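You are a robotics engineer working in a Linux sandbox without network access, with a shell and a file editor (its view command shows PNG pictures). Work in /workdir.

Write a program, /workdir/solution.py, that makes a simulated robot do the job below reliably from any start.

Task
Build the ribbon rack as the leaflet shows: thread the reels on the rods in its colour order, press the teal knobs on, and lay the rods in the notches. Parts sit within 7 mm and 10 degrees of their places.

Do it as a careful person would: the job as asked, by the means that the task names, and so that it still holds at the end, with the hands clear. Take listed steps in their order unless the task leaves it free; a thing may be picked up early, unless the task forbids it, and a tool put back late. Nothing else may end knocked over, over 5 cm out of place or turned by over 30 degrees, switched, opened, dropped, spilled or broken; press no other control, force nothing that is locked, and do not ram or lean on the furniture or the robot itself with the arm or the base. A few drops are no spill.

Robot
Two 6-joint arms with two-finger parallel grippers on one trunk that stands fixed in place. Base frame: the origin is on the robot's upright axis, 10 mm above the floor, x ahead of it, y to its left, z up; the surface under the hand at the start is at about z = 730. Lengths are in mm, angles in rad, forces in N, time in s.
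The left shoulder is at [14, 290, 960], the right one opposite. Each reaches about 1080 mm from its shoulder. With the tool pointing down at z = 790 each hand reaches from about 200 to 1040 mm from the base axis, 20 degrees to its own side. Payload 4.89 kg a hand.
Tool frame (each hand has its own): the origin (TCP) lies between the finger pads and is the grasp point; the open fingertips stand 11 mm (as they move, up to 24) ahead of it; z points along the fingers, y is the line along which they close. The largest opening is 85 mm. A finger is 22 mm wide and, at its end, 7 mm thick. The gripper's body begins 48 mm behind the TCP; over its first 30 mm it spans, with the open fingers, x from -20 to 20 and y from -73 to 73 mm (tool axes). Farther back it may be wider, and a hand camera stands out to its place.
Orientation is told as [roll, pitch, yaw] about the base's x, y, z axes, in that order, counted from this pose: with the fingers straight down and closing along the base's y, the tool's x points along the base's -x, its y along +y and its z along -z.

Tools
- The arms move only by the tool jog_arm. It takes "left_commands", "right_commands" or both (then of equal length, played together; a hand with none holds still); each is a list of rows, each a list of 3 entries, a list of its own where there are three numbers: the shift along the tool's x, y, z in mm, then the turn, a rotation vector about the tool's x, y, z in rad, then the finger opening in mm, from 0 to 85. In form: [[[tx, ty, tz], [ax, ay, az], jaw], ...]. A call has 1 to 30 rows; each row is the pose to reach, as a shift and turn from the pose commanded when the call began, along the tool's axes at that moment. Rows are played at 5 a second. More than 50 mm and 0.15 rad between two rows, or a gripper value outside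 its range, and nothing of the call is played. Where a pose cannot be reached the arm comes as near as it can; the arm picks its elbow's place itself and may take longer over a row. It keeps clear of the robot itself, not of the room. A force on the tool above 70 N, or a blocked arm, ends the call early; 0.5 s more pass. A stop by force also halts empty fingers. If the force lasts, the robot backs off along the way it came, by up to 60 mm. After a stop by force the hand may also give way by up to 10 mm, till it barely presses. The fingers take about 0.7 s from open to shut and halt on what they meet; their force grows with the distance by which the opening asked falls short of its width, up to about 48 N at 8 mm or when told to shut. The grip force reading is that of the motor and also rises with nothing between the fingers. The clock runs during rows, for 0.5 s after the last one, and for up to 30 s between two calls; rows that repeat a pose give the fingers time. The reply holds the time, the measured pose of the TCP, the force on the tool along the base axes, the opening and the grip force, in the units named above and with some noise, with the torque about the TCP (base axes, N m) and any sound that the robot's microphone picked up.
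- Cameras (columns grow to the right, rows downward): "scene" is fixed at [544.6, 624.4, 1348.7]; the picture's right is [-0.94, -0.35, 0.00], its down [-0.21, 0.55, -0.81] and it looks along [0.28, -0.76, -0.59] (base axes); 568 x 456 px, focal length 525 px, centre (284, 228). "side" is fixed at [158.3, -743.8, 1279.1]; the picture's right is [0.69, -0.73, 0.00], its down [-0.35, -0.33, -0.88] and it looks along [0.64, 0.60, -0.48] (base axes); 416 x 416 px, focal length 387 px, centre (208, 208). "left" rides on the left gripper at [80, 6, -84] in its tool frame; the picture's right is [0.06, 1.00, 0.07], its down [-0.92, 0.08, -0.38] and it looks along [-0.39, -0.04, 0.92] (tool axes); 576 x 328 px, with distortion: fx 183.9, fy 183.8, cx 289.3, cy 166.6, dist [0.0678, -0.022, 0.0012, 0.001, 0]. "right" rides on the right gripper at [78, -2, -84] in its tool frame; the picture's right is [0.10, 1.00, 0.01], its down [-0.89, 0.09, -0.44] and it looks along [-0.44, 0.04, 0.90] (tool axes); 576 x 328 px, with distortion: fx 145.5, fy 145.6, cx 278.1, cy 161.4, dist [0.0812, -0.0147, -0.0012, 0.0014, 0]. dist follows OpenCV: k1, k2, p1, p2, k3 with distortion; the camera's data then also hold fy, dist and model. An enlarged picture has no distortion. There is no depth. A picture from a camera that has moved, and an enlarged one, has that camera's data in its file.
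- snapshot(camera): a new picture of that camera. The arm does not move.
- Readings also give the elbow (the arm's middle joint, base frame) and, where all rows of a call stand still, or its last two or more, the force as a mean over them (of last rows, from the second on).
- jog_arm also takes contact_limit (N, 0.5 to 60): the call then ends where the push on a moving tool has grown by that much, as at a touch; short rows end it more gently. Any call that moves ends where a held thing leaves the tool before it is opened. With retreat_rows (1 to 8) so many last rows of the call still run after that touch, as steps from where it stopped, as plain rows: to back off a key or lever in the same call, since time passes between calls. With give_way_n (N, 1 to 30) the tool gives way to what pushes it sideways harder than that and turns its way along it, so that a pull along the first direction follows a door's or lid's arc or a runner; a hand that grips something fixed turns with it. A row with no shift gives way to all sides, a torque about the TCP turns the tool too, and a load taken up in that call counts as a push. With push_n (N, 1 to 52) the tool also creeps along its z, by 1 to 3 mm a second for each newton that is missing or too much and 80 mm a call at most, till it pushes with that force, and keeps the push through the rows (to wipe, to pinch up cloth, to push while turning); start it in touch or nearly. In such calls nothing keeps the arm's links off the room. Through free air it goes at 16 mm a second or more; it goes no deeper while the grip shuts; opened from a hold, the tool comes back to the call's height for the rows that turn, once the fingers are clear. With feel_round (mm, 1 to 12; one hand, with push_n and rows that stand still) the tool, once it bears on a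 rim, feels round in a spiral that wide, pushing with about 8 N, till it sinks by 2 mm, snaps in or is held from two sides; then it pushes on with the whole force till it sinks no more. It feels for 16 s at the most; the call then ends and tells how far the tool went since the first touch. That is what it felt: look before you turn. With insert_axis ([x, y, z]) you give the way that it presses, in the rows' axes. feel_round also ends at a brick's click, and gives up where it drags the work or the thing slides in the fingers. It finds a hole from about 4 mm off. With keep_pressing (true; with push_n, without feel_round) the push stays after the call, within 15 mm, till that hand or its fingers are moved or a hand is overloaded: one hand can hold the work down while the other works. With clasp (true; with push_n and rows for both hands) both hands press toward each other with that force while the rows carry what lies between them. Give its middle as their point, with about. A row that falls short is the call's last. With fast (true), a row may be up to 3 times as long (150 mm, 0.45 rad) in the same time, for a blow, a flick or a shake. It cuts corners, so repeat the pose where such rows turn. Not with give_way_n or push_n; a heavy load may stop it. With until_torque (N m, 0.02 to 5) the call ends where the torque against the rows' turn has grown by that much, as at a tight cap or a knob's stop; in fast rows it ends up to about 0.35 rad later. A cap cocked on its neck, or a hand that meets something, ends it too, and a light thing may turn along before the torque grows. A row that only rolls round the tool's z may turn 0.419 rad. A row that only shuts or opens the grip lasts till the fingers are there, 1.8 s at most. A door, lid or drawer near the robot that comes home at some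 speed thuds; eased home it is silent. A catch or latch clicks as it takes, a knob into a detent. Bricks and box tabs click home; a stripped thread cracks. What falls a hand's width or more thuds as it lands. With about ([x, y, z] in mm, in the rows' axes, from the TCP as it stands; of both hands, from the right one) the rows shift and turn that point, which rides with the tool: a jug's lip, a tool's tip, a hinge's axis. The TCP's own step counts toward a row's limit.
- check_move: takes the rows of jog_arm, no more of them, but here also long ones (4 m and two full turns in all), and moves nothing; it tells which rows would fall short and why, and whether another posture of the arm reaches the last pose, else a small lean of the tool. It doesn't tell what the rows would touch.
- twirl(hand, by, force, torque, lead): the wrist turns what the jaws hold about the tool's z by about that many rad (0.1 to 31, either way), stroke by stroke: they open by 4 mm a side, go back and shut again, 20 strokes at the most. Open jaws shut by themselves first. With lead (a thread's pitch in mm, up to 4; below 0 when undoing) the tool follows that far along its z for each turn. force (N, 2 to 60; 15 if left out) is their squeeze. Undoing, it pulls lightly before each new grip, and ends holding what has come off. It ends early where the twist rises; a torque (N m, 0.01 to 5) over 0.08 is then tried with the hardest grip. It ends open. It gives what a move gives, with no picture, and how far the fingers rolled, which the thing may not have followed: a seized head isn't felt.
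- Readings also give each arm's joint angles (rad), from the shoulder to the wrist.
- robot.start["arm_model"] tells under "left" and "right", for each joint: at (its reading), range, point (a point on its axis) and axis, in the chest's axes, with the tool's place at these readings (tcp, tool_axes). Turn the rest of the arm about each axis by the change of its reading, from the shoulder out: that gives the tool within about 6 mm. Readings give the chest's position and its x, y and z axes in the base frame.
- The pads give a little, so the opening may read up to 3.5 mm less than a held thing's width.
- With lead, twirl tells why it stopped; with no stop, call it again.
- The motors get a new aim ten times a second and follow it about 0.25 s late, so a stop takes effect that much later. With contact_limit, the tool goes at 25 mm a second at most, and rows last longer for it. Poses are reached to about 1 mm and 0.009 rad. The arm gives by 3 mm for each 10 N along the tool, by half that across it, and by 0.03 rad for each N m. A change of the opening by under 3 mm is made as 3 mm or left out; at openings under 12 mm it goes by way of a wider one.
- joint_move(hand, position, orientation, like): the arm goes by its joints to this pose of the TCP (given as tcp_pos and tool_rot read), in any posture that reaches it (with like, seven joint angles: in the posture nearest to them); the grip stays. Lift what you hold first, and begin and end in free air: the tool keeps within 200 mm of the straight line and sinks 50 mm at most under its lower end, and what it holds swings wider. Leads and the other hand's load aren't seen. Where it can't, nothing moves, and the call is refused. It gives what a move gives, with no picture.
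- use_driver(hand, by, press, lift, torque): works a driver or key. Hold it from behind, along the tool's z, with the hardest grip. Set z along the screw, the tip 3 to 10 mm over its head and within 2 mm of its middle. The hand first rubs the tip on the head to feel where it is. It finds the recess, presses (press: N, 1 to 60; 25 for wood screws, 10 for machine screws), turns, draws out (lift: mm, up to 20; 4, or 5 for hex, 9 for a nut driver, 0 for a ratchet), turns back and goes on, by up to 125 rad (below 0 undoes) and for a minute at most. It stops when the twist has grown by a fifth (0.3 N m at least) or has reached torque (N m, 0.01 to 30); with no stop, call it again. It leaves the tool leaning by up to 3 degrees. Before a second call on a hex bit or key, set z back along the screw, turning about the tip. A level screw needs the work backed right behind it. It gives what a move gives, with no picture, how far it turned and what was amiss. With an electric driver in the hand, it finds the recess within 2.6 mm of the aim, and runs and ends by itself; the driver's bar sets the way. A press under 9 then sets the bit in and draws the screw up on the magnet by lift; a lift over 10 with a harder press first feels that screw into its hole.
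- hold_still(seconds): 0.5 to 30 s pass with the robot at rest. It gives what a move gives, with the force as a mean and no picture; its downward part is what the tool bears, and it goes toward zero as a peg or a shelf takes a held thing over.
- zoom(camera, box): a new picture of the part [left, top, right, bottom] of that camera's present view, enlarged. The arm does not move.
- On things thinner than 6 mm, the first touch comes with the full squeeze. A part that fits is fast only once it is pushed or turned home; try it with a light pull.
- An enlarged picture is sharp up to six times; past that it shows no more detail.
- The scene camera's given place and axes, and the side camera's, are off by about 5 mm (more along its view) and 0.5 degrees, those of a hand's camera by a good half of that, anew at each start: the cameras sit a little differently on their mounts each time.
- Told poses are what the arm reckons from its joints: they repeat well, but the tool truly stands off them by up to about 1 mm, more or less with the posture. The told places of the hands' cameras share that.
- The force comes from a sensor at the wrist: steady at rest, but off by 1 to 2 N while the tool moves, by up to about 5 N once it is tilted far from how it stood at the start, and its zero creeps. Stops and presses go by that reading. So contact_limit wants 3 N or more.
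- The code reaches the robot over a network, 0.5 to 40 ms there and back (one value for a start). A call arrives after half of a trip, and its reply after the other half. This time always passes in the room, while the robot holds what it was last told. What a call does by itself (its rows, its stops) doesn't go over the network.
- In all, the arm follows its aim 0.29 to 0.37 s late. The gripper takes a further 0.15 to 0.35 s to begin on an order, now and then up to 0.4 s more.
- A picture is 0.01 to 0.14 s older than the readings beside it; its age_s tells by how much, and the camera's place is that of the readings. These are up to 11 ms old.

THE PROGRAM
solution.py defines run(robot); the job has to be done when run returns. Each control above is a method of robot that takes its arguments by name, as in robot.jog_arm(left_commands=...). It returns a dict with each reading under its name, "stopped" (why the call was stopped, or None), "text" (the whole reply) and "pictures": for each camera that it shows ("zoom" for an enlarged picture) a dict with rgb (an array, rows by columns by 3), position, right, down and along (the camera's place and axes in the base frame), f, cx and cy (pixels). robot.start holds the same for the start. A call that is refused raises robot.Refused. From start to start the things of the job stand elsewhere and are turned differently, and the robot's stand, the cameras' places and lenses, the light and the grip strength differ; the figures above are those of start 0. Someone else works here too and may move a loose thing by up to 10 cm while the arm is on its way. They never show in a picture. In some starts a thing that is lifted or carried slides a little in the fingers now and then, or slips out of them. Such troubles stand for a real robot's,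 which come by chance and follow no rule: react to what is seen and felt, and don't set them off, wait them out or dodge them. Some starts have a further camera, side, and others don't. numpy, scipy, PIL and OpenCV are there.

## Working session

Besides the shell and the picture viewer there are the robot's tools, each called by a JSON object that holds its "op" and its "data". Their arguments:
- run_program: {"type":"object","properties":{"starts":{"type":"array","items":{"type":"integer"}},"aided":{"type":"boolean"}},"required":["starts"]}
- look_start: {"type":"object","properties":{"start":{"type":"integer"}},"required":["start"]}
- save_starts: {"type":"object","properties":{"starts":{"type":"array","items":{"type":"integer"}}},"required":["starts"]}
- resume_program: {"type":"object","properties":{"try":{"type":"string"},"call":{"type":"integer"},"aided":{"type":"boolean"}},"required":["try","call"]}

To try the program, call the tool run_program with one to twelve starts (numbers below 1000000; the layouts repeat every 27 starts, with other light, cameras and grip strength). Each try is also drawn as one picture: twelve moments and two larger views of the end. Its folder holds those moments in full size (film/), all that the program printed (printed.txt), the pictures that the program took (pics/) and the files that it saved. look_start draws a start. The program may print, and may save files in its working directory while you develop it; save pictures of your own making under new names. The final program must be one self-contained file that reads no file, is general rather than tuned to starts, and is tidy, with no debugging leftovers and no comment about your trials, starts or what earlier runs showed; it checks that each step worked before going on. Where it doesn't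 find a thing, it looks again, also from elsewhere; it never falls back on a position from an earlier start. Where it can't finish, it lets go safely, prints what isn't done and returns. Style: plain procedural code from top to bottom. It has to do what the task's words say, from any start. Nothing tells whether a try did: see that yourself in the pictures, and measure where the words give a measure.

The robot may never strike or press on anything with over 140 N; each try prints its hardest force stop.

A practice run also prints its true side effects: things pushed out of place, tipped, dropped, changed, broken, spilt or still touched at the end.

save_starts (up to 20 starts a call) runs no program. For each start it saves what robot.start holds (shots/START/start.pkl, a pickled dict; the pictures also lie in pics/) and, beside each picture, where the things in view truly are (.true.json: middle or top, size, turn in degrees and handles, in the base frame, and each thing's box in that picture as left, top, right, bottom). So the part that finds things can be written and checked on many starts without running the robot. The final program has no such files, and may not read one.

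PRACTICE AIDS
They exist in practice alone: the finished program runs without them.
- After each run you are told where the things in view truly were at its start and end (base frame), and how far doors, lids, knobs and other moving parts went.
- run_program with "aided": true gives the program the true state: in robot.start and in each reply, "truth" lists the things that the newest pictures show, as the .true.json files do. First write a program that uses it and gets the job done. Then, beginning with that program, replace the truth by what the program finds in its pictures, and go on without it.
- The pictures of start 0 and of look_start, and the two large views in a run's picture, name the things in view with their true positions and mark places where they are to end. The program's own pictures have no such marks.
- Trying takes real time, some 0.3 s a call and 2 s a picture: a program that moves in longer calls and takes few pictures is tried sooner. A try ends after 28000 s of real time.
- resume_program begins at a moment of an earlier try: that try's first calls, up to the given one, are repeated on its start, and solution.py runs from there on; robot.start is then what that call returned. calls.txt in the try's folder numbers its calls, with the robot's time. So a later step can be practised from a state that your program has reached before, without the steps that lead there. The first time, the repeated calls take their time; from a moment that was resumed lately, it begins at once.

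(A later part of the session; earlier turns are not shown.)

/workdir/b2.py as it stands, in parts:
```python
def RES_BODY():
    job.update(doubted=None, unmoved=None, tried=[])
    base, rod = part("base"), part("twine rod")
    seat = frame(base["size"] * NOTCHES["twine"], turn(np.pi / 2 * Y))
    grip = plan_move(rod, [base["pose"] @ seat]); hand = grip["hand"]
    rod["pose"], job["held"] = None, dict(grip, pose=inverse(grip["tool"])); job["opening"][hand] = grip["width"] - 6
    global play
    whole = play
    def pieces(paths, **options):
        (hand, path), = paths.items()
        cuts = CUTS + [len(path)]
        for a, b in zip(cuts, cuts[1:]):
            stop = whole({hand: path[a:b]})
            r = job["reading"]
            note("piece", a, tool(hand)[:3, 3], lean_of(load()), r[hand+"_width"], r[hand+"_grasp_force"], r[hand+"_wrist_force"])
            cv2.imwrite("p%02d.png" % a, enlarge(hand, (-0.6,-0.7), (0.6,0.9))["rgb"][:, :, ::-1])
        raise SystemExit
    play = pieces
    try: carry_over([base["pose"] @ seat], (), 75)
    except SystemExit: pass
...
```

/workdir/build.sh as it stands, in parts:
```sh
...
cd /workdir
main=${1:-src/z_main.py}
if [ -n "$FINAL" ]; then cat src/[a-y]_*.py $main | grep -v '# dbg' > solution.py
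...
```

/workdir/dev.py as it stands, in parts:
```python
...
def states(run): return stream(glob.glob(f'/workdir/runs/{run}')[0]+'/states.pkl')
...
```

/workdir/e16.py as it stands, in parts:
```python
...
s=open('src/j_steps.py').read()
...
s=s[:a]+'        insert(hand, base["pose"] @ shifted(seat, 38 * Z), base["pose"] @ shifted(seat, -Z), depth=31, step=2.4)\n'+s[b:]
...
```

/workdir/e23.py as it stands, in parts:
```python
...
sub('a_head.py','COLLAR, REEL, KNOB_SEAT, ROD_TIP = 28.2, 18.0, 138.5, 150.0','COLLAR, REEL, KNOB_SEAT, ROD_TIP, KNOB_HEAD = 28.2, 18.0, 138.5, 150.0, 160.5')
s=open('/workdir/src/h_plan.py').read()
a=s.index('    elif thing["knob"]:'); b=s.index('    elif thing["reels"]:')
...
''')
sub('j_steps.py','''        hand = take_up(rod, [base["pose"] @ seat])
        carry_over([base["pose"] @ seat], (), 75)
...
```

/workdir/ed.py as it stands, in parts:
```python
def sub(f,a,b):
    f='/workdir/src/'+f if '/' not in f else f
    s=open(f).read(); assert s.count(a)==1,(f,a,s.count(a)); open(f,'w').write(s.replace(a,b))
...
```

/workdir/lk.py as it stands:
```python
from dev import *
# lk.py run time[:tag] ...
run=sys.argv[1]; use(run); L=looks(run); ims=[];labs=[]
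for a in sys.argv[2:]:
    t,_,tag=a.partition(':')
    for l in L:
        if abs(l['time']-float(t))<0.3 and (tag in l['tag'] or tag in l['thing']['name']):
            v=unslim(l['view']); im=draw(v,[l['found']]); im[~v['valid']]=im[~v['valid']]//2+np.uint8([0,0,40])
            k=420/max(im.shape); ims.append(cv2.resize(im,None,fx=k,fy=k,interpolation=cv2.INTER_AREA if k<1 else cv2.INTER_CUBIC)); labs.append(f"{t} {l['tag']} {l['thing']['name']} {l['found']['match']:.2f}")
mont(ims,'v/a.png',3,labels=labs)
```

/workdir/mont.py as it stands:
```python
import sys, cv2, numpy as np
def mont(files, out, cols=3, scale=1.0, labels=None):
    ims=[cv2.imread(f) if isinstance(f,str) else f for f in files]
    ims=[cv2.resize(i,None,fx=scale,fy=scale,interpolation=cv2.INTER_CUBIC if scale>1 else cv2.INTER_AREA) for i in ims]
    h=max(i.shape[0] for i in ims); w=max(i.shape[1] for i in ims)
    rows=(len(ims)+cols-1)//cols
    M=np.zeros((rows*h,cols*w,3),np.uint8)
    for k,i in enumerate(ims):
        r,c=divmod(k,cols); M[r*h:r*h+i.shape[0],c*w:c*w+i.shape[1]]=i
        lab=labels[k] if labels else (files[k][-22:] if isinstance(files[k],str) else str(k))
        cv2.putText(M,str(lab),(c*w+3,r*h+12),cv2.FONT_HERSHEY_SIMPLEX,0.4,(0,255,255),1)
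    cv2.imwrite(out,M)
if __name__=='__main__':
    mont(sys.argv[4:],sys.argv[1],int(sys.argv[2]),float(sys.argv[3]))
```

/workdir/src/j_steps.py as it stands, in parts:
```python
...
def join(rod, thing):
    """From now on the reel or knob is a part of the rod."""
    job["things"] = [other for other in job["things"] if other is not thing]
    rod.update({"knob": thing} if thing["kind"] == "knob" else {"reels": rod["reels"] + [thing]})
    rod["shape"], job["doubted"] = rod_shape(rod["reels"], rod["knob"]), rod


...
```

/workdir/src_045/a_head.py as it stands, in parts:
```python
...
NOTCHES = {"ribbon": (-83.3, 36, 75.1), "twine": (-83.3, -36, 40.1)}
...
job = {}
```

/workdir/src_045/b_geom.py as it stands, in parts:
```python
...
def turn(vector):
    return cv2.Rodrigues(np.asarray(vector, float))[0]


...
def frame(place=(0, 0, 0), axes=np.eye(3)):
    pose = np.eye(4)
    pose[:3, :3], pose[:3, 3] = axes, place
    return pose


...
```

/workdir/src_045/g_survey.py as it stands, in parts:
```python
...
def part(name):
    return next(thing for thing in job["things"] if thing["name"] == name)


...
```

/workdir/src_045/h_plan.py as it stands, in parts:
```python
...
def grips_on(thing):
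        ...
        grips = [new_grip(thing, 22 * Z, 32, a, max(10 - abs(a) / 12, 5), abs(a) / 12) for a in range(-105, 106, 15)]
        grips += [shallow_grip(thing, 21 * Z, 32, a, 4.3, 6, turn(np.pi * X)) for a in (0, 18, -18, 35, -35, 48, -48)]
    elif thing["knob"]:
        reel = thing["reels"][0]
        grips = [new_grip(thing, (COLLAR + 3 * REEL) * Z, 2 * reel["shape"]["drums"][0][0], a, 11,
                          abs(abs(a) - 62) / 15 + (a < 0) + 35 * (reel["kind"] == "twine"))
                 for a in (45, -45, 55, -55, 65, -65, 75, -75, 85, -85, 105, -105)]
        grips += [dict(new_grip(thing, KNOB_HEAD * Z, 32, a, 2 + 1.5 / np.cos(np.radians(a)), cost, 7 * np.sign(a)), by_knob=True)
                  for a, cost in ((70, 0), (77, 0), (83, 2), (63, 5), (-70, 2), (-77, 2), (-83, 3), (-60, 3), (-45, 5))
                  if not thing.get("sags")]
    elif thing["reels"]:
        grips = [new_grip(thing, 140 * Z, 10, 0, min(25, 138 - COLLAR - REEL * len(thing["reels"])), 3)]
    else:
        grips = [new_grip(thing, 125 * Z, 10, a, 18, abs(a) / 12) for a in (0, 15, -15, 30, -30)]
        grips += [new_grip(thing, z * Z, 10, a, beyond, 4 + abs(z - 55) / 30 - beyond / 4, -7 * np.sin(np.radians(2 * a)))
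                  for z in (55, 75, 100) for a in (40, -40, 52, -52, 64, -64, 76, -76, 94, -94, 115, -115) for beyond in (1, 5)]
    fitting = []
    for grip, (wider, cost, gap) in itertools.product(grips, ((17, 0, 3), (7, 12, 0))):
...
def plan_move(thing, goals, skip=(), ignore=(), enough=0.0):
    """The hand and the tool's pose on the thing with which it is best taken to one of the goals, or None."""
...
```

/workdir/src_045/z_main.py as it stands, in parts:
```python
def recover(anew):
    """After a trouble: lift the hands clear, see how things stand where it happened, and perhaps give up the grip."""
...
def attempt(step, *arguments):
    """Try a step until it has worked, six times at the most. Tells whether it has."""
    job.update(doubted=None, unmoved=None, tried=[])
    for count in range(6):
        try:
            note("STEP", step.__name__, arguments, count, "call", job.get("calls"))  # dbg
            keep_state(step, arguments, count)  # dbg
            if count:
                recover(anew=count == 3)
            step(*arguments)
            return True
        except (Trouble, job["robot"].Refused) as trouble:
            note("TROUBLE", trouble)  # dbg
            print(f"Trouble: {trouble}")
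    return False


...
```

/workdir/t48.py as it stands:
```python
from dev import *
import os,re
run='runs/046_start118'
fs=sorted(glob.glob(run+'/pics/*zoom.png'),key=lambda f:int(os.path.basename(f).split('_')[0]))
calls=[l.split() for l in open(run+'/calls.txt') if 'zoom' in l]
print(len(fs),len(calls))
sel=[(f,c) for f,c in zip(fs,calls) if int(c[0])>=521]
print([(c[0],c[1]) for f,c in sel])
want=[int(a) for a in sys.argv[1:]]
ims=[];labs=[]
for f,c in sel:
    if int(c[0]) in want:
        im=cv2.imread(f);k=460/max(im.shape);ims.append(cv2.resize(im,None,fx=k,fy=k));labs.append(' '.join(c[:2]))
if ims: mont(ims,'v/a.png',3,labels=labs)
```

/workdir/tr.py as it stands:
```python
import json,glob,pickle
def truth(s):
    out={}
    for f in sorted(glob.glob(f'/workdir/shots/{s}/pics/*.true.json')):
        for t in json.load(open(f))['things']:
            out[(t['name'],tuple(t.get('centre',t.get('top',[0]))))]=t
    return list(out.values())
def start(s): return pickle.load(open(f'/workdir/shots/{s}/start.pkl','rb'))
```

View /workdir/v/a.png

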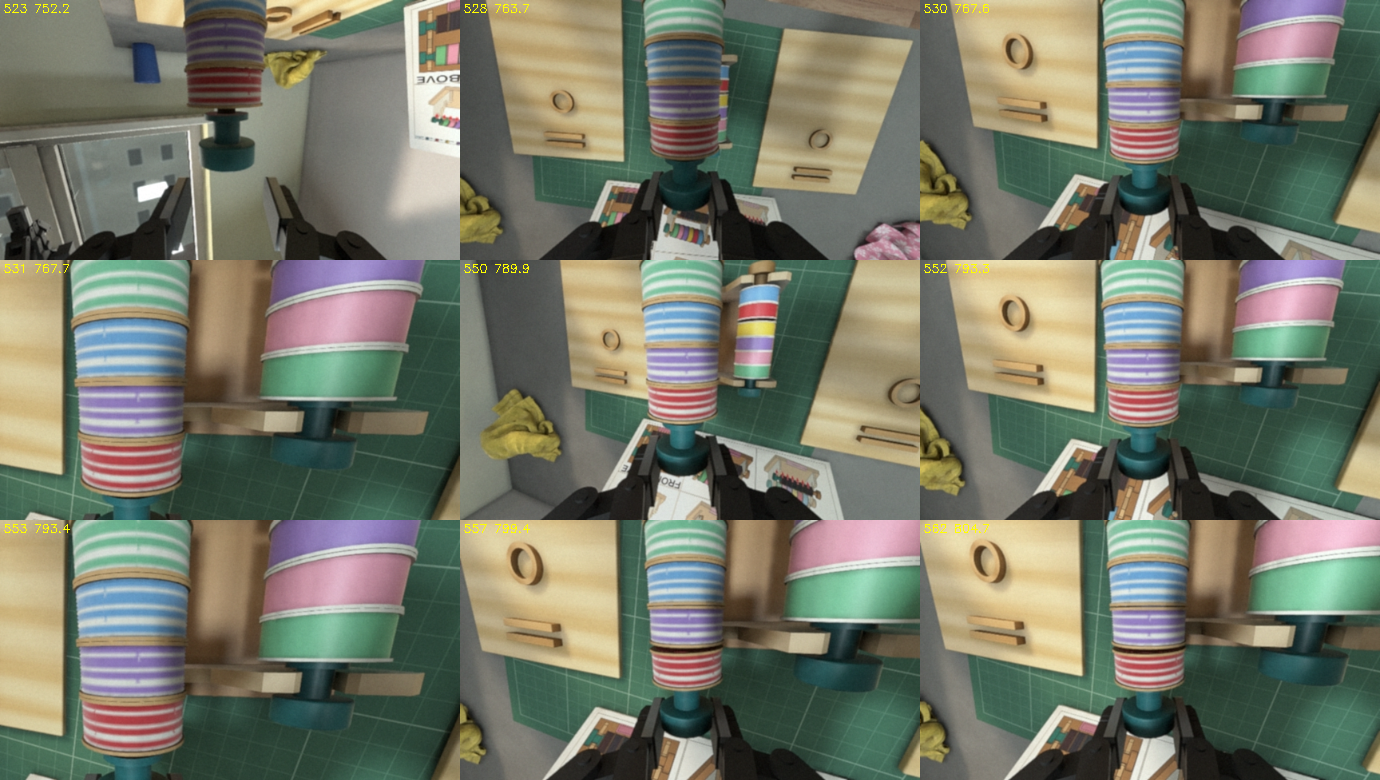

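```bash
cd /workdir && python t48.py 583 633 652 657 677 699 701 708 709 >/dev/null; for r in runs/045*; do echo "== $r"; awk "/STEP lay_rod \('twine/{p=1} p" $r/log.txt | grep -vE "STEP|stop" | cut -c1-110 | awk '{$1="";printf "%s |", $0} END{print ""}' | sed 's/twine rod//g'; done
```

```text
== runs/045_start102
 take  right 13.56 [742.75 -0.71 740.04] 0.0 45.0 | place  0.92 [ 1.91 -0.02 0.01] | core 0.83 [ 0.38 -0.17 0.02] | place  0.88 [0.87 0.04 0.08] | core 0.72 [ 0.52 -0.02 0.13] | width 29.5 30.12 53.6 [0.15 0.6 0.56] | load  0.87 [ 0.86 -0.47 -0.88] [ 0.15 0.19 -0.15] | core 0.82 [ 0.19 -0.22 0.71] | load  0.87 [ 0.32 -0.22 0.41] [ 0.07 0.31 -0.07] | core 0.81 [ 0.03 -0.05 0.09] | place base 0.89 [-0.45 0.41 0.01] | in [-0.32 0.34 0.49] [0. 0. 0.] [0.3, 2.6, -0.5] | place base 0.82 [-0.15 0.09 -0.01] | place  0.73 [0.43 0.77 0.03] | core 0.79 [0.18 0.01 0.05] |
== runs/045_start103
 take  right 14.05 [599.84 -16.36 742.43] 0.0 -70.0 | place  0.93 [ 1.23 -0.7 -0. ] | core 0.48 [-0.1 0.03 -0.01] | place  0.94 [ 0.27 -0.23 -0.01] | core 0.6 [-0.02 0.08 -0.01] | width 30.1 30.55 40.5 [-0.29 0.26 -0.36] | load  0.81 [-0.01 0.25 1.05] [-0.04 0.1 -0.13] | core 0.61 [-0.04 -0.1 0.39] | load  0.8 [0.05 0.37 1. ] [-0.04 0.18 -0.15] | core 0.59 [ 0.27 -0.15 0.55] | place base 0.88 [-0.37 0.05 0.02] | in [-0.33 0.26 0.81] [0. 0. 0.] [3.0, 0.0, 0.2] | place base 0.8 [ 0.33 -0.18 0.01] | place  0.84 [ 0.24 -0.98 -0.03] | core 0.82 [-0.11 0.06 0.01] |
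== runs/045_start104
 take  left 10.89 [544.65 120.17 733.45] 0.0 -70.0 | place  0.93 [-1.51 -0.12 0.02] | core 0.44 [-0.86 -0.03 0.03] | place  0.91 [ 0.54 -0.13 0.02] | core 0.43 [-0.9 -0.11 0.04] | width 31.6 31.97 25.6 [-0. 0. 0.01] | load  0.94 [ 0.03 0.14 -0.06] [ 0.03 -0.02 0.09] | core 0.57 [-1. 0.04 0.7 ] | load  0.9 [-0.09 -0.29 0.45] [ 0. 0. -0.01] | core 0.56 [-0.79 0.18 0.71] | place base 0.86 [-1.04 0.09 0.02] | in [0.4 0.38 1.01] [0. 0. 0.] [-0.1, -0.8, 0.1] | place base 0.9 [ 0.06 -0.16 0.01] | place  0.79 [-1.4 -0.53 -0.03] | core 0.78 [ 0.13 0.03 -0.02] |
== runs/045_start105
 take  right 12.73 [487.65 -55.24 748.32] 0.0 -70.0 | place  0.86 [0.72 0.36 0. ] | core 0.43 [ 0.02 -0.11 0.01] | place  0.87 [-0.58 0.11 0.01] | core 0.48 [-0.07 -0.06 0.03] | width 30.1 30.48 75.9 [0.48 0.26 0.2 ] | load  0.73 [-0.24 -0.3 0.68] [-0.03 -0.12 -0.03] | core 0.48 [-0.56 1.5 -0.21] | load  0.85 [-0.22 -0.43 0.59] [ 0.04 -0.04 0.12] | core 0.52 [-0.08 0.01 0.41] | place base 0.88 [-0.06 -0.3 -0.02] | in [ 0.05 0.41 21.56] [0. 0. 0.] [1.9, -0.4, 4.0] | load  0.86 [-0.07 0.18 0.56] [-0.02 0.08 -0.07] | core 0.42 [-0.22 1.06 0.2 ] | in [ 0.48 0.19 20.87] [2.4 0. 0. ] [0.6, -1.2, 3.7] | load  0.86 [0.3 0.18 0.14] [-0.02 -0.17 -0.08] | core 0.44 [ 0.02 0.09 -0.13] | in [0.77 2.3 0.58] [1.2 2.08 0. ] [1.4, -0.7, 2.5] | place base 0.87 [0.46 0.42 0.02] | place  0.79 [ 0.58 -2.36 -0.03] | core 0.67 [ 0.15 -0.15 -0.03] |
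== runs/045_start106
 take  right 10.88 [632.92 -22.72 731.9 ] 0.0 -70.0 | place  0.92 [-0.17 0.54 0.01] | core 0.46 [-0.14 0.14 -0.01] | place  0.94 [-0.23 -0.3 0.01] | core 0.52 [-0.16 0.29 -0. ] | width 31.5 32.07 91.1 [0.41 0.44 0.26] | load  0.91 [-0.53 -0.06 0.3 ] [0.01 0.03 0.03] | core 0.55 [ 1.03 0.1 -0.12] | load  0.87 [-0.13 -0.11 0.36] [-0.03 -0.19 -0.1 ] | core 0.54 [-0.76 0.34 0.71] | place base 0.91 [ 0.31 -0.92 0.01] | in [-0.02 0.91 1. ] [0. 0. 0.] [-0.1, 0.2, -1.1] | place base 0.84 [-0.08 0.22 -0. ] | place  0.81 [-2.03 -0.68 -0.04] | core 0.82 [ 0.03 -0.01 -0.03] |
== runs/045_start107
 take  right 12.96 [487.75 -63.96 732.64] 0.0 60.0 | place  0.7 [-0.17 0.93 -0.01] | core 0.83 [2.22 0.66 0.15] | place  0.79 [1.38 0.44 0.06] | core 0.77 [ 0. -0.2 0.11] | width 30.7 31.33 38.2 [ 0.29 0.62 -0.11] | load  0.73 [-0.52 -0.51 -0.1 ] [ 0.12 0.27 -0.21] | core 0.69 [ 0.13 -0.01 0.75] | load  0.75 [0.22 0.15 0.31] [-0.03 0.55 0.05] | core 0.68 [0.03 0.04 0.3 ] | place base 0.88 [ 0.37 0.2 -0.02] | in [ 0.11 -0.13 0.11] [0. 0. 0.] [-0.9, -0.1, 0.3] | place base 0.89 [-0.08 -0.04 -0.03] | place  0.73 [0.67 0.65 0.02] | core 0.8 [0.1 0.11 0.07] |
== runs/045_start108
 take  right 39.35 [670.32 -15.9 730.56] 0.0 -65.0 | place  0.95 [0.75 0.16 0. ] | core 0.57 [ 0.05 -0.06 0.01] | place  0.96 [-0.09 -0.23 -0.01] | core 0.67 [ 0.02 -0.08 0.01] | width 38.0 38.47 51.9 [-0.06 0.34 -0.07] | load  0.78 [-0.52 0.34 0.63] [0.05 0.5 0.11] | core 0.66 [ 2.73 -1.21 -1.56] | place base 0.89 [ 0.36 -0.01 -0.02] | in [ 0.28 -0.19 0.45] [0. 0. 0.] [-1.6, -0.7, 0.8] | place base 0.94 [-0. 0.17 -0.03] | place  0.78 [-0.83 -1.2 -0.01] | core 0.66 [-0.09 0.02 -0.01] |
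== runs/045_start109
 take  right 13.43 [ 631.1 -135.69 737.85] 0.0 -70.0 | place  0.94 [0.01 0.95 0.01] | core 0.48 [-0.27 0.2 0. ] | place  0.96 [ 0.32 -0.34 0.02] | core 0.56 [-0.28 0.24 0.01] | width 29.4 29.93 24.6 [ 0.22 -0.35 -0.75] | load  0.93 [ 0.47 -0.09 0.81] [-0.01 -0.03 -0.03] | core 0.57 [-1.05 0.15 0.78] | load  0.93 [ 0.17 -0.29 0.7 ] [-0.02 0.22 -0.04] | core 0.59 [-0.24 0.23 0.44] | place base 0.84 [-1.28 1.16 -0.04] | in [-0.03 -0.68 17.35] [0. 0. 0.] [0.9, 0.4, -1.5] | load  0.91 [ 0.21 -0.14 1.03] [0.01 0.12 0.04] | core 0.57 [-0.24 0.27 0.47] | in [ 2.84 -0.57 20.81] [2.4 0. 0. ] [0.8, 0.4, 0.0] | load  0.93 [ 0.07 -0.16 0.79] [-0.01 0.2 -0.02] | core 0.57 [0.88 0.3 0.01] | in [0.89 1.25 0.18] [1.2 2.08 0. ] [1.4, 0.5, -0.9] | place base 0.85 [ 0.08 0.27 -0.03] | place  0.88 [-2.91 0.02 -0.06] | core 0.64 [ 0. 0.12 -0.04] |
== runs/045_start110
 take  right 10.83 [ 662.7 -199.94 744.88] 0.0 -70.0 | place  0.93 [1.42 0.89 0. ] | core 0.48 [ 0.09 0.18 -0. ] | place  0.92 [-0.33 -0.03 0.01] | core 0.54 [ 0.09 0.24 -0. ] | width 31.2 32.08 77.7 [0.05 0.45 0.75] | load  0.89 [-0.28 -0.07 0.36] [0.07 0.11 0.21] | core 0.46 [ 1.54 -0.31 -0.16] | load  0.87 [-0.04 -0.03 0.07] [-0. -0.14 -0.01] | core 0.47 [-0.52 -0.06 0.53] | place base 0.88 [-0.8 -0.38 -0.01] | in [-0.02 -0.85 -0.76] [0. 0. 0.] [0.2, -0.4, -0.2] | place base 0.89 [-0.14 0.28 -0.02] | place  0.81 [-2.68 -0.79 -0.04] | core 0.61 [ 0.15 0.02 -0.02] |
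== runs/045_start111
 take  left 14.21 [ 639.99 -110.45 739.04] 0.0 -70.0 | place  0.92 [ 0.75 0.57 -0. ] | core 0.48 [ 0.31 -0.42 0. ] | place  0.93 [-0.2 0.43 -0. ] | core 0.5 [ 0.23 -0.34 0. ] | width 29.1 29.75 27.0 [-0.38 -0.42 0.29] | load  0.75 [-0.39 0.1 0.81] [-0.06 0.38 -0.15] | core 0.55 [-0.38 -0.84 0.14] | load  0.88 [0.02 0.02 0.95] [-0.02 0.06 -0.03] | core 0.51 [0.47 0.38 0.74] | place base 0.87 [ 0.19 0.08 -0.01] | in [0.36 0.18 0.73] [0. 0. 0.] [-0.2, -0.8, -0.3] | place base 0.91 [-0.17 -0.2 0.01] | place  0.87 [ 0.28 2.01 -0.02] | core 0.75 [-0.01 -0.05 -0. ] |
== runs/045_start112
 take  right 11.75 [ 655.51 -168.5 733.32] 0.0 -70.0 | place  0.95 [1.33 1.25 0.01] | core 0.47 [-0.17 -0.07 -0. ] | place  0.92 [ 0.06 -0.15 0.01] | core 0.5 [-0.11 -0.03 -0. ] | width 30.7 31.32 62.5 [ 0.48 -0.14 0.09] | load  0.8 [-0.06 0.63 0.32] [-0.03 -0.44 -0.09] | core 0.56 [-0.64 0.04 0.52] | load  0.84 [-0.24 0.16 0.86] [ 0.06 -0.17 0.18] | core 0.54 [-0.58 -0.07 0.93] | place base 0.76 [ 0.09 2.12 -0.01] | in [-0.23 0.04 0.35] [0. 0. 0.] [-0.5, -0.7, 1.4] | place base 0.85 [ 0.14 0.23 -0.02] | place  0.77 [-2.59 1.86 -0.04] | core 0.59 [ 0.03 -0.08 -0.02] |
== runs/045_start113
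 take  right 12.48 [ 576.52 -166.55 746.86] 0.0 -70.0 | place  0.91 [-0.32 -0.93 -0.01] | core 0.46 [ 0.05 -0.17 -0.01] | place  0.95 [ 0.1 0.45 -0.02] | core 0.59 [ 0.06 -0.21 0. ] | width 30.0 30.7 26.5 [0.42 0.18 0.86] | load  0.8 [-0.51 -0.53 0.63] [ 0.06 -0.08 0.19] | core 0.59 [-1.1 1.69 -0.39] | load  0.9 [-0.23 -0.4 0.6 ] [-0. -0.07 -0.01] | core 0.58 [-0.46 0.79 -0.13] | place base 0.88 [ 1.05 0.1 -0. ] | in [-0.58 -0.15 19.8 ] [0. 0. 0.] [-0.5, 0.1, 0.0] | load  0.88 [0.08 0.2 0.35] [-0.05 -0.05 -0.14] | core 0.59 [ 0.23 -0.93 0.74] | in [ 2.26 0.03 22.39] [2.4 0. 0. ] [-0.9, -0.1, -0.3] | load  0.9 [-0.22 0.44 0.46] [-0.02 0.15 -0.05] | core 0.57 [ 0.02 -0.46 0.58] | in [1.45 1.79 1.15] [1.2 2.08 0. ] [-0.7, 0.5, 0.5] | place base 0.88 [ 0.62 -0.07 0. ] | place  0.84 [ 0.9 -0.12 -0.04] | core 0.78 [ 0.01 0.05 -0.05] |
```

View /workdir/v/a.png

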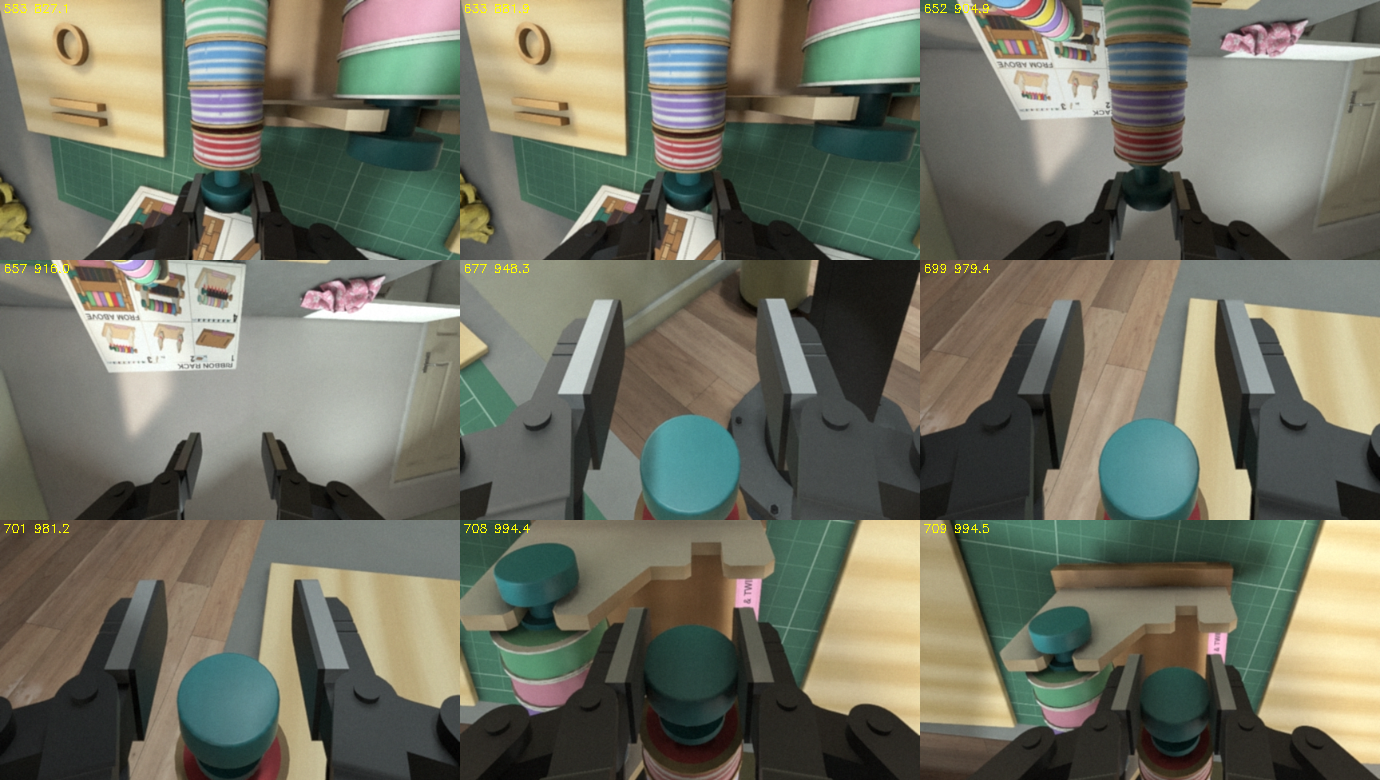

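```bash
cd /workdir && cat t3.py; cat > t49.py <<'E'
from dev import *
import os
def note(*a): pass
half=int(sys.argv[1])
runs=sorted(glob.glob('runs/03[789]_*')+glob.glob('runs/04[15]_*'))[half::2]
plain=grips_on
for r in runs:
    S=[s for s in states(os.path.basename(r)) if s['left']==1]
    if not S: continue
    job.update(S[0]); job['tried']=[]
    base,rod=part('base'),part('twine rod')
    seat=frame(base['size']*NOTCHES['twine'],turn(np.pi/2*Y))
    out=[]
    for g in plain(rod):
        if not g.get('by_knob') or g['cost']>=12: continue
        globals()['grips_on']=lambda t,g=g:[dict(g,cost=0)]
        p=plan_move(rod,[base['pose']@seat])
        a=-np.degrees(np.arctan2(g['tool'][0,2],-g['tool'][2,2]))
        out.append((round(a),p['cost'] if p else np.inf))
    print(os.path.basename(r).ljust(13),' '.join(('%d:%4.1f'%o if o[1]<99 else '%d:  - '%o[0]) for o in sorted(out)),flush=True)
E
(python t49.py 0 > o1.txt &  python t49.py 1 > o2.txt; wait); sort o1.txt o2.txt
```

```text
from dev import *
import dev
for d in sorted(glob.glob('runs/03[789]_*'))[int(sys.argv[1])::2]:
    run=d[5:]; out=[]
    for left,kind in ((2,'ribbon'),(1,'twine')):
        S=[s for s in states(run) if s['left']==left]
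        if not S: continue
        job.update(S[0]); job['tried']=[]
        base,rod=part('base'),part(kind+' rod'); seat=frame(base["size"] * NOTCHES[kind], turn(np.pi / 2 * Y))
        g=plan_move(rod,[base['pose']@seat])
        out.append('None' if not g else f"{g['hand'][0]} w{g['width']:.0f} a{np.degrees(np.arctan2(g['tool'][0,2],-g['tool'][2,2])):.0f} c{g['cost']:.1f}")
    if out: print(run,round(np.degrees(np.arctan2(base['pose'][1,0],base['pose'][0,0]))),out,flush=True)
037_start63   -83:12.6 -77:12.6 -70:12.6 -60:12.6 -45:12.6 63:12.6 70:12.6 77:12.6 83:12.6
037_start64   -83:31.7 -77:31.7 -70:31.7 -60:31.7 -45:31.7 63:31.7 70:31.7 77:31.7 83:31.7
037_start65   -83:13.5 -77:13.5 -70:13.5 -60:13.5 -45:13.5 63:13.5 70:13.5 77:13.5 83:13.5
037_start66   -83:13.3 -77:13.3 -70:13.3 -60:13.3 -45:13.3 63:13.3 70:13.3 77:13.3 83:13.3
037_start67   -83:11.8 -77:11.8 -70:11.8 -60:11.8 -45:11.8 63:11.8 70:11.8 77:11.8 83:11.8
037_start68   -83:11.6 -77:11.6 -70:11.6 -60:11.6 -45:11.6 63:11.6 70:11.6 77:11.6 83:11.6
037_start70   -83:12.5 -77:12.5 -70:12.5 -60:12.5 -45:12.5 63:12.5 70:12.5 77:12.5 83:12.5
037_start72   -83:13.5 -77:13.5 -70:13.5 -60:13.5 -45:13.5 63:13.5 70:13.5 77:13.5 83:13.5
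037_start73   -83:12.1 -77:12.1 -70:12.1 -60:12.1 -45:12.1 63:12.1 70:12.1 77:12.1 83:12.1
037_start74   -83:12.3 -77:12.3 -70:12.3 -60:12.3 -45:12.3 63:12.3 70:12.3 77:12.3 83:12.3
037_start75   -83:13.3 -77:13.3 -70:13.3 -60:13.3 -45:13.3 63:13.3 70:13.3 77:13.3 83:13.3
038_start73   -83:11.8 -77:11.8 -70:11.8 -60:11.8 -45:11.8 63:11.8 70:11.8 77:11.8 83:11.8
038_start76   -83:14.0 -77:14.0 -70:14.0 -60:14.0 -45:14.0 63:14.0 70:14.0 77:14.0 83:14.0
038_start78   -83:12.8 -77:12.8 -70:12.8 -60:12.8 -45:12.8 63:12.8 70:12.8 77:12.8 83:12.8
038_start79   -83:11.0 -77:11.0 -70:11.0 -60:11.0 -45:11.0 63:11.0 70:11.0 77:11.0 83:11.0
038_start80   -83:13.0 -77:13.0 -70:13.0 -60:13.0 -45:13.0 63:13.0 70:13.0 77:13.0 83:13.0
038_start81   -83:12.5 -77:12.5 -70:12.5 -60:12.5 -45:12.5 63:12.5 70:12.5 77:12.5 83:12.5
038_start82   -83:13.4 -77:13.4 -70:13.4 -60:13.4 -45:13.4 63:13.4 70:13.4 77:13.4 83:13.4
038_start83   -83:11.1 -77:11.1 -70:11.1 -60:11.1 -45:11.1 63:11.1 70:11.1 77:11.1 83:11.1
038_start85   -83:11.7 -77:11.7 -70:11.7 -60:11.7 -45:11.7 63:11.7 70:11.7 77:11.7 83:11.7
039_start84   -83:14.2 -77:14.2 -70:14.2 -60:14.2 -45:14.2 63:14.2 70:14.2 77:14.2 83:14.2
039_start86   -83:12.5 -77:12.5 -70:12.5 -60:12.5 -45:12.5 63:12.5 70:12.5 77:12.5 83:12.5
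039_start87   -83:12.4 -77:12.4 -70:12.4 -60:12.4 -45:12.4 63:12.4 70:12.4 77:12.4 83:12.4
039_start88   -83:12.1 -77:12.1 -70:12.1 -60:12.1 -45:12.1 63:12.1 70:12.1 77:12.1 83:12.1
039_start89   -83:11.8 -77:11.8 -70:11.8 -60:11.8 -45:11.8 63:11.8 70:11.8 77:11.8 83:11.8
039_start90   -83:12.5 -77:12.5 -70:12.5 -60:12.5 -45:12.5 63:12.5 70:12.5 77:12.5 83:12.5
039_start91   -83:30.8 -77:30.8 -70:30.8 -60:30.8 -45:30.8 63:30.8 70:30.8 77:30.8 83:30.8
039_start92   -83:13.6 -77:13.6 -70:13.6 -60:13.6 -45:13.6 63:13.6 70:13.6 77:13.6 83:13.6
039_start93   -83:13.3 -77:13.3 -70:13.3 -60:13.3 -45:13.3 63:13.3 70:13.3 77:13.3 83:13.3
039_start94   -83:11.7 -77:11.7 -70:11.7 -60:11.7 -45:11.7 63:11.7 70:11.7 77:11.7 83:11.7
039_start95   -83:11.6 -77:11.6 -70:11.6 -60:11.6 -45:11.6 63:11.6 70:11.6 77:11.6 83:11.6
039_start96   -83:11.5 -77:11.5 -70:11.5 -60:11.5 -45:11.5 63:11.5 70:11.5 77:11.5 83:11.5
041_start100  -83:11.9 -77:11.9 -70:11.9 -60:11.9 -45:11.9 63:11.9 70:11.9 77:11.9 83:11.9
041_start101  -83:12.3 -77:12.3 -70:12.3 -60:12.3 -45:12.3 63:12.3 70:12.3 77:12.3 83:12.3
041_start15   -83:12.1 -77:12.1 -70:12.1 -60:12.1 -45:12.1 63:12.1 70:12.1 77:12.1 83:12.1
041_start51   -83:12.7 -77:12.7 -70:12.7 -60:12.7 -45:12.7 63:12.7 70:12.7 77:12.7 83:12.7
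041_start73   -83:11.8 -77:11.8 -70:11.8 -60:11.8 -45:11.8 63:11.8 70:11.8 77:11.8 83:11.8
041_start76   -83:14.0 -77:14.0 -70:14.0 -60:14.0 -45:14.0 63:14.0 70:14.0 77:14.0 83:14.0
041_start91   -83:31.7 -77:31.7 -70:31.7 -60:31.7 -45:31.7 63:31.7 70:31.7 77:31.7 83:31.7
041_start92   -83:13.6 -77:13.6 -70:13.6 -60:13.6 -45:13.6 63:13.6 70:13.6 77:13.6 83:13.6
041_start96   -83:11.5 -77:11.5 -70:11.5 -60:11.5 -45:11.5 63:11.5 70:11.5 77:11.5 83:11.5
041_start97   -83:12.5 -77:12.5 -70:12.5 -60:12.5 -45:12.5 63:12.5 70:12.5 77:12.5 83:12.5
041_start98   -83:12.8 -77:12.8 -70:12.8 -60:12.8 -45:12.8 63:12.8 70:12.8 77:12.8 83:12.8
041_start99   -83:14.0 -77:14.0 -70:14.0 -60:14.0 -45:14.0 63:14.0 70:14.0 77:14.0 83:14.0
045_start102  -83:13.6 -77:13.6 -70:13.6 -60:13.6 -45:13.6 63:13.6 70:13.6 77:13.6 83:13.6
045_start103  -83:14.1 -77:14.1 -70:14.1 -60:14.1 -45:14.1 63:14.1 70:14.1 77:14.1 83:14.1
045_start104  -83:10.9 -77:10.9 -70:10.9 -60:10.9 -45:10.9 63:10.9 70:10.9 77:10.9 83:10.9
045_start105  -83:12.7 -77:12.7 -70:12.7 -60:12.7 -45:12.7 63:12.7 70:12.7 77:12.7 83:12.7
045_start106  -83:10.9 -77:10.9 -70:10.9 -60:10.9 -45:10.9 63:10.9 70:10.9 77:10.9 83:10.9
045_start107  -83:13.0 -77:13.0 -70:13.0 -60:13.0 -45:13.0 63:13.0 70:13.0 77:13.0 83:13.0
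045_start108  -83:39.3 -77:39.3 -70:39.3 -60:39.3 -45:39.3 63:39.3 70:39.3 77:39.3 83:39.3
045_start109  -83:13.4 -77:13.4 -70:13.4 -60:13.4 -45:13.4 63:13.4 70:13.4 77:13.4 83:13.4
045_start110  -83:10.8 -77:10.8 -70:10.8 -60:10.8 -45:10.8 63:10.8 70:10.8 77:10.8 83:10.8
045_start111  -83:14.2 -77:14.2 -70:14.2 -60:14.2 -45:14.2 63:14.2 70:14.2 77:14.2 83:14.2
045_start112  -83:11.7 -77:11.7 -70:11.7 -60:11.7 -45:11.7 63:11.7 70:11.7 77:11.7 83:11.7
045_start113  -83:12.5 -77:12.5 -70:12.5 -60:12.5 -45:12.5 63:12.5 70:12.5 77:12.5 83:12.5
```

```bash
cd /workdir && sed -i "s/globals()\['grips_on'\]=/dev.grips_on=/; s/^import os/import os,dev/" t49.py && (python t49.py 0 > o1.txt &  python t49.py 1 > o2.txt; wait); sort o1.txt o2.txt | grep -vE " 70:1[0-2]\." 
```

```text
037_start64   -83:  -  -77:  -  -70:  -  -60:  -  -45:  -  63:  -  70:  -  77:  -  83:  - 
037_start65   -83:16.5 -77:14.8 -70:12.0 -60:10.5 -45:  -  63:  -  70:  -  77:21.9 83:17.2
037_start66   -83:19.2 -77:16.5 -70:13.6 -60:11.2 -45: 9.1 63:11.5 70:13.3 77:16.2 83:18.9
037_start72   -83:19.7 -77:16.8 -70:13.8 -60:11.3 -45: 9.1 63:11.7 70:13.5 77:16.5 83:19.4
037_start75   -83:18.9 -77:16.2 -70:13.3 -60:11.1 -45: 8.8 63:11.6 70:13.3 77:16.2 83:18.9
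038_start76   -83:17.5 -77:15.1 -70:13.4 -60:  -  -45:  -  63:  -  70:14.0 77:15.8 83:18.0
038_start80   -83:16.3 -77:14.2 -70:11.9 -60:10.0 -45:  -  63:  -  70:  -  77:37.9 83:  - 
038_start82   -83:19.4 -77:16.6 -70:13.7 -60:11.3 -45: 9.1 63:11.6 70:13.4 77:16.4 83:19.2
039_start84   -83:20.1 -77:17.3 -70:13.9 -60:11.4 -45: 9.6 63:12.3 70:14.2 77:17.7 83:20.9
039_start91   -83:30.0 -77:  -  -70:  -  -60:  -  -45:  -  63:  -  70:  -  77:  -  83:30.2
039_start92   -83:16.6 -77:14.8 -70:12.0 -60:10.6 -45:  -  63:  -  70:  -  77:19.2 83:17.3
039_start93   -83:19.4 -77:16.6 -70:13.6 -60:11.3 -45: 9.1 63:11.5 70:13.3 77:16.3 83:19.1
041_start76   -83:17.5 -77:15.1 -70:13.4 -60:  -  -45:  -  63:  -  70:14.0 77:15.7 83:18.0
041_start91   -83:  -  -77:  -  -70:  -  -60:  -  -45:  -  63:  -  70:  -  77:  -  83:  - 
041_start92   -83:16.7 -77:14.8 -70:12.1 -60:10.6 -45:  -  63:  -  70:  -  77:35.1 83:17.3
041_start99   -83:19.6 -77:16.7 -70:14.3 -60:11.3 -45: 9.1 63:11.6 70:14.0 77:16.4 83:19.2
045_start102  -83:18.7 -77:16.0 -70:13.1 -60:10.7 -45: 8.6 63:12.0 70:13.7 77:16.8 83:  - 
045_start103  -83:17.8 -77:15.3 -70:13.6 -60:  -  -45:  -  63:  -  70:14.1 77:15.9 83:18.2
045_start107  -83:16.2 -77:14.2 -70:11.9 -60:10.0 -45:  -  63:  -  70:  -  77:26.3 83:  - 
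045_start108  -83:  -  -77:  -  -70:  -  -60:  -  -45:  -  63:  -  70:  -  77:  -  83:  - 
045_start109  -83:19.5 -77:16.7 -70:13.7 -60:11.3 -45: 9.1 63:11.6 70:13.4 77:16.4 83:19.3
045_start111  -83:20.2 -77:17.4 -70:13.9 -60:11.4 -45: 9.6 63:12.4 70:14.2 77:17.7 83:20.9
```

```bash
cd /workdir && cat > t50.py <<'E'
from dev import *
import os
run='runs/046_start118'
fs=sorted(glob.glob(run+'/pics/*zoom.json'),key=lambda f:int(os.path.basename(f).split('_')[0]))
calls=[l.split() for l in open(run+'/calls.txt') if 'zoom' in l]
for f,c in zip(fs,calls):
    if int(c[0]) in (523,528,530,531,557,562,567,571,575,579,583,701,708): print(c[0],open(f).read().replace('\n','')[:330])
for f in sorted(glob.glob(run+'/pics/000_*.json')): print(f,open(f).read().replace('\n','')[:330])
E
python t50.py | tr -s ' '; python lk.py 045_start107 $(awk "/STEP lay_rod \('twine/{p=1} p" runs/045_start107/log.txt | grep -m1 "place base" | awk '{print $1}')
```

```text
523 {"position": [591.8, 46.1, 869.2], "right": [0.8672, 0.4978, 0.0124], "down": [-0.1357, 0.2124, 0.9677], "along": [0.4791, -0.8408, 0.2518], "f": 226.1, "cx": 286.2, "cy": 174.5, "age_s": 0.024}
528 {"position": [750.3, 46.7, 1117.5], "right": [-0.1906, 0.9817, -0.0055], "down": [0.9488, 0.1855, 0.2559], "along": [0.2522, 0.0435, -0.9667], "f": 222.0, "cx": 284.1, "cy": 170.6, "age_s": 0.043}
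530 {"position": [827.0, 53.9, 969.6], "right": [-0.189, 0.9449, -0.2671], "down": [0.9343, 0.2568, 0.2472], "along": [0.3022, -0.2029, -0.9314], "f": 225.9, "cx": 283.7, "cy": 174.5, "age_s": 0.034}
531 {"position": [827.1, 53.9, 969.6], "right": [-0.1891, 0.9449, -0.267], "down": [0.9343, 0.2568, 0.2471], "along": [0.3021, -0.2028, -0.9315], "f": 329.4, "cx": 168.5, "cy": 252.5, "age_s": 0.044}
557 {"position": [826.4, 56.7, 931.5], "right": [-0.1941, 0.9448, -0.2641], "down": [0.9327, 0.2612, 0.2487], "along": [0.304, -0.1981, -0.9319], "f": 228.8, "cx": 286.2, "cy": 176.7, "age_s": 0.022}
562 {"position": [829.1, 56.8, 932.0], "right": [-0.1932, 0.9446, -0.2655], "down": [0.9324, 0.261, 0.2501], "along": [0.3056, -0.1992, -0.9311], "f": 228.6, "cx": 289.2, "cy": 176.9, "age_s": 0.031}
567 {"position": [827.8, 60.1, 933.0], "right": [-0.1899, 0.9455, -0.2644], "down": [0.9363, 0.2554, 0.2412], "along": [0.2956, -0.2018, -0.9338], "f": 230.2, "cx": 288.5, "cy": 177.7, "age_s": 0.046}
571 {"position": [826.2, 58.4, 932.9], "right": [-0.1824, 0.9471, -0.2642], "down": [0.9381, 0.248, 0.2415], "along": [0.2943, -0.2038, -0.9338], "f": 230.4, "cx": 286.1, "cy": 177.6, "age_s": 0.028}
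575 {"position": [824.8, 55.3, 930.6], "right": [-0.1921, 0.9444, -0.2667], "down": [0.9373, 0.2571, 0.2354], "along": [0.2909, -0.2047, -0.9346], "f": 226.6, "cx": 286.2, "cy": 175.2, "age_s": 0.027}
579 {"position": [828.3, 51.5, 930.4], "right": [-0.1931, 0.9454, -0.2626], "down": [0.9399, 0.255, 0.227], "along": [0.2816, -0.203, -0.9378], "f": 223.5, "cx": 286.8, "cy": 173.3, "age_s": 0.022}
583 {"position": [828.4, 51.6, 929.1], "right": [-0.1895, 0.9462, -0.2624], "down": [0.9366, 0.2544, 0.2408], "along": [0.2946, -0.2001, -0.9345], "f": 222.9, "cx": 286.9, "cy": 172.8, "age_s": 0.034}
701 {"position": [635.2, 95.6, 1019.2], "right": [0.9637, 0.2666, -0.0082], "down": [0.1222, -0.4685, -0.875], "along": [-0.2371, 0.8423, -0.4841], "f": 504.0, "cx": 290.8, "cy": -27.1, "age_s": 0.031}
708 {"position": [934.1, 54.6, 954.9], "right": [0.1895, -0.9819, -0.0051], "down": [-0.8612, -0.1687, 0.4795], "along": [-0.4716, -0.0865, -0.8776], "f": 430.2, "cx": 293.2, "cy": 24.7, "age_s": 0.044}
runs/046_start118/pics/000_left.json {"position": [484.8, 223.6, 1158.6], "right": [0.0116, 0.9999, -0.0055], "down": [0.9282, -0.0087, 0.3719], "along": [0.3719, -0.0094, -0.9283], "f": 213.4, "cx": 288.1, "cy": 172.3, "fy": 214.1, "dist": [0.1, -0.0423, -0.001, 0.001, 0], "model": "radial", "age_s": 0.022}
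runs/046_start118/pics/000_right.json {"position": [449.9, -190.9, 1105.5], "right": [-0.0476, 0.9987, -0.014], "down": [0.8817, 0.0486, 0.4693], "along": [0.4694, 0.01, -0.883], "f": 183.0, "cx": 284.2, "cy": 165.0, "fy": 182.7, "dist": [0.0815, -0.0254, 0.0009, 0.0013, 0], "model": "radial", "age_s": 0.032}
runs/046_start118/pics/000_scene.json {"position": [339.4, 787.2, 1477.7], "right": [-0.864, -0.5034, 0.0], "down": [-0.3214, 0.5517, -0.7696], "along": [0.3874, -0.665, -0.6385], "f": 501.3, "cx": 284.0, "cy": 228.0, "age_s": 0.115}
runs/046_start118/pics/000_side.json {"position": [-315.1, 1397.5, 1380.8], "right": [-0.7803, -0.6254, 0.0], "down": [-0.1856, 0.2315, -0.955], "along": [0.5972, -0.7452, -0.2967], "f": 571.5, "cx": 208.0, "cy": 208.0, "age_s": 0.108}
```

View /workdir/v/a.png

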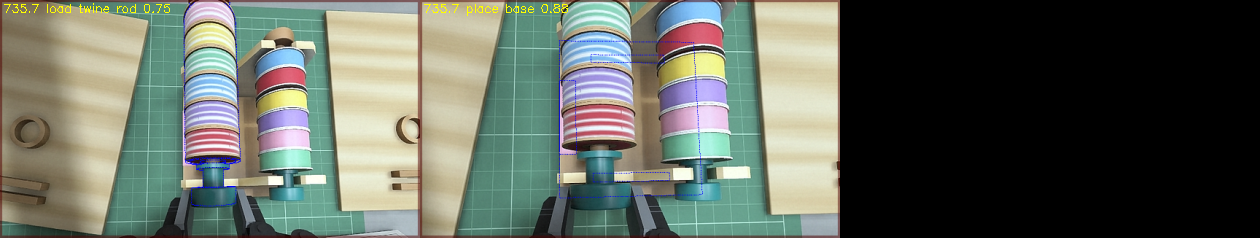

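```bash
cd /workdir && cat > e26.py <<'E'
from ed import *
sub('h_plan.py','''                  for a, cost in ((70, 0), (77, 0), (83, 2), (63, 5), (-70, 2), (-77, 2), (-83, 3), (-60, 3), (-45, 5))
                  if not thing.get("sags")]''','''                  for a, cost in ((70, 0), (77, 0), (83, 2), (63, 5), (-70, 4), (-60, 3), (-45, 5)) if not thing.get("sags")]''')
sub('j_steps.py','six times at the most','eight times at the most')
sub('j_steps.py','for count in range(6):','for count in range(8):')
sub('j_steps.py','recover(anew=count == 3)','recover(anew=count % 3 == 0)')
E
python e26.py; (python t3.py 0 > o1.txt & python t3.py 1 > o2.txt; wait); sort o1.txt o2.txt | grep -v "a-70 c"; ./build.sh
```

```text
037_start64 12 ['l w50 a-65 c1.6', 'l w32 a-83 c32.0']
037_start65 22 ['l w49 a-65 c1.4', 'l w31 a60 c13.5']
038_start80 -5 ['r w49 a-65 c2.3', 'r w31 a60 c13.0']
039_start91 12 ['l w50 a-65 c2.0', 'l w32 a-83 c30.8']
039_start92 23 ['l w49 a-65 c1.4', 'l w31 a60 c13.6']
1820 solution.pyTraceback (most recent call last):
  File "/workdir/e26.py", line 4, in <module>
    sub('j_steps.py','six times at the most','eight times at the most')
    ~~~^^^^^^^^^^^^^^^^^^^^^^^^^^^^^^^^^^^^^^^^^^^^^^^^^^^^^^^^^^^^^^^^
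  File "/workdir/ed.py", line 3, in sub
    s=open(f).read(); assert s.count(a)==1,(f,a,s.count(a)); open(f,'w').write(s.replace(a,b))
                             ^^^^^^^^^^^^^
AssertionError: ('/workdir/src/j_steps.py', 'six times at the most', 0)
```

```bash
cd /workdir && grep -n "def attempt" -A18 src/j_steps.py; diff -r src src_045; wc -l o1.txt o2.txt; ls -la --time-style=full-iso src/j_steps.py src/h_plan.py
```

```text
diff -r src/h_plan.py src_045/h_plan.py
54c54,55
<                   for a, cost in ((70, 0), (77, 0), (83, 2), (63, 5), (-70, 4), (-60, 3), (-45, 5)) if not thing.get("sags")]
---
>                   for a, cost in ((70, 0), (77, 0), (83, 2), (63, 5), (-70, 2), (-77, 2), (-83, 3), (-60, 3), (-45, 5))
>                   if not thing.get("sags")]
diff -r src/j_steps.py src_045/j_steps.py
114,115c114,115
<     (_, index), hand = min(((easiest(hand, poses, 0, [rod["name"], knob["name"]]), hand) for hand in HANDS),
<                            key=lambda choice: choice[0][0] + length((tool(choice[1]) - top)[:3, 3]) / 100)
---
>     (cost, index), hand = min(((easiest(hand, poses, 0, [rod["name"], knob["name"]]), hand) for hand in HANDS),
>                               key=lambda choice: choice[0][0] + length((tool(choice[1]) - top)[:3, 3]) / 100)
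  17 o1.txt
  15 o2.txt
  32 total
-rw-r--r-- 1 agent agent 13694 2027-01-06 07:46:08.671874765 +0000 src/h_plan.py
-rw-r--r-- 1 agent agent  6983 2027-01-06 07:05:42.138143978 +0000 src/j_steps.py
```

```bash
cd /workdir && python - <<'E'
from ed import *
sub('z_main.py','six times at the most','eight times at the most')
sub('z_main.py','for count in range(6):','for count in range(8):')
sub('z_main.py','recover(anew=count == 3)','recover(anew=count % 3 == 0)')
E
diff src/z_main.py src_045/z_main.py; ./build.sh
```

```text
14c14
<     """Try a step until it has worked, eight times at the most. Tells whether it has."""
---
>     """Try a step until it has worked, six times at the most. Tells whether it has."""
16c16
<     for count in range(8):
---
>     for count in range(6):
21c21
<                 recover(anew=count % 3 == 0)
---
>                 recover(anew=count == 3)
1820 solution.py
```

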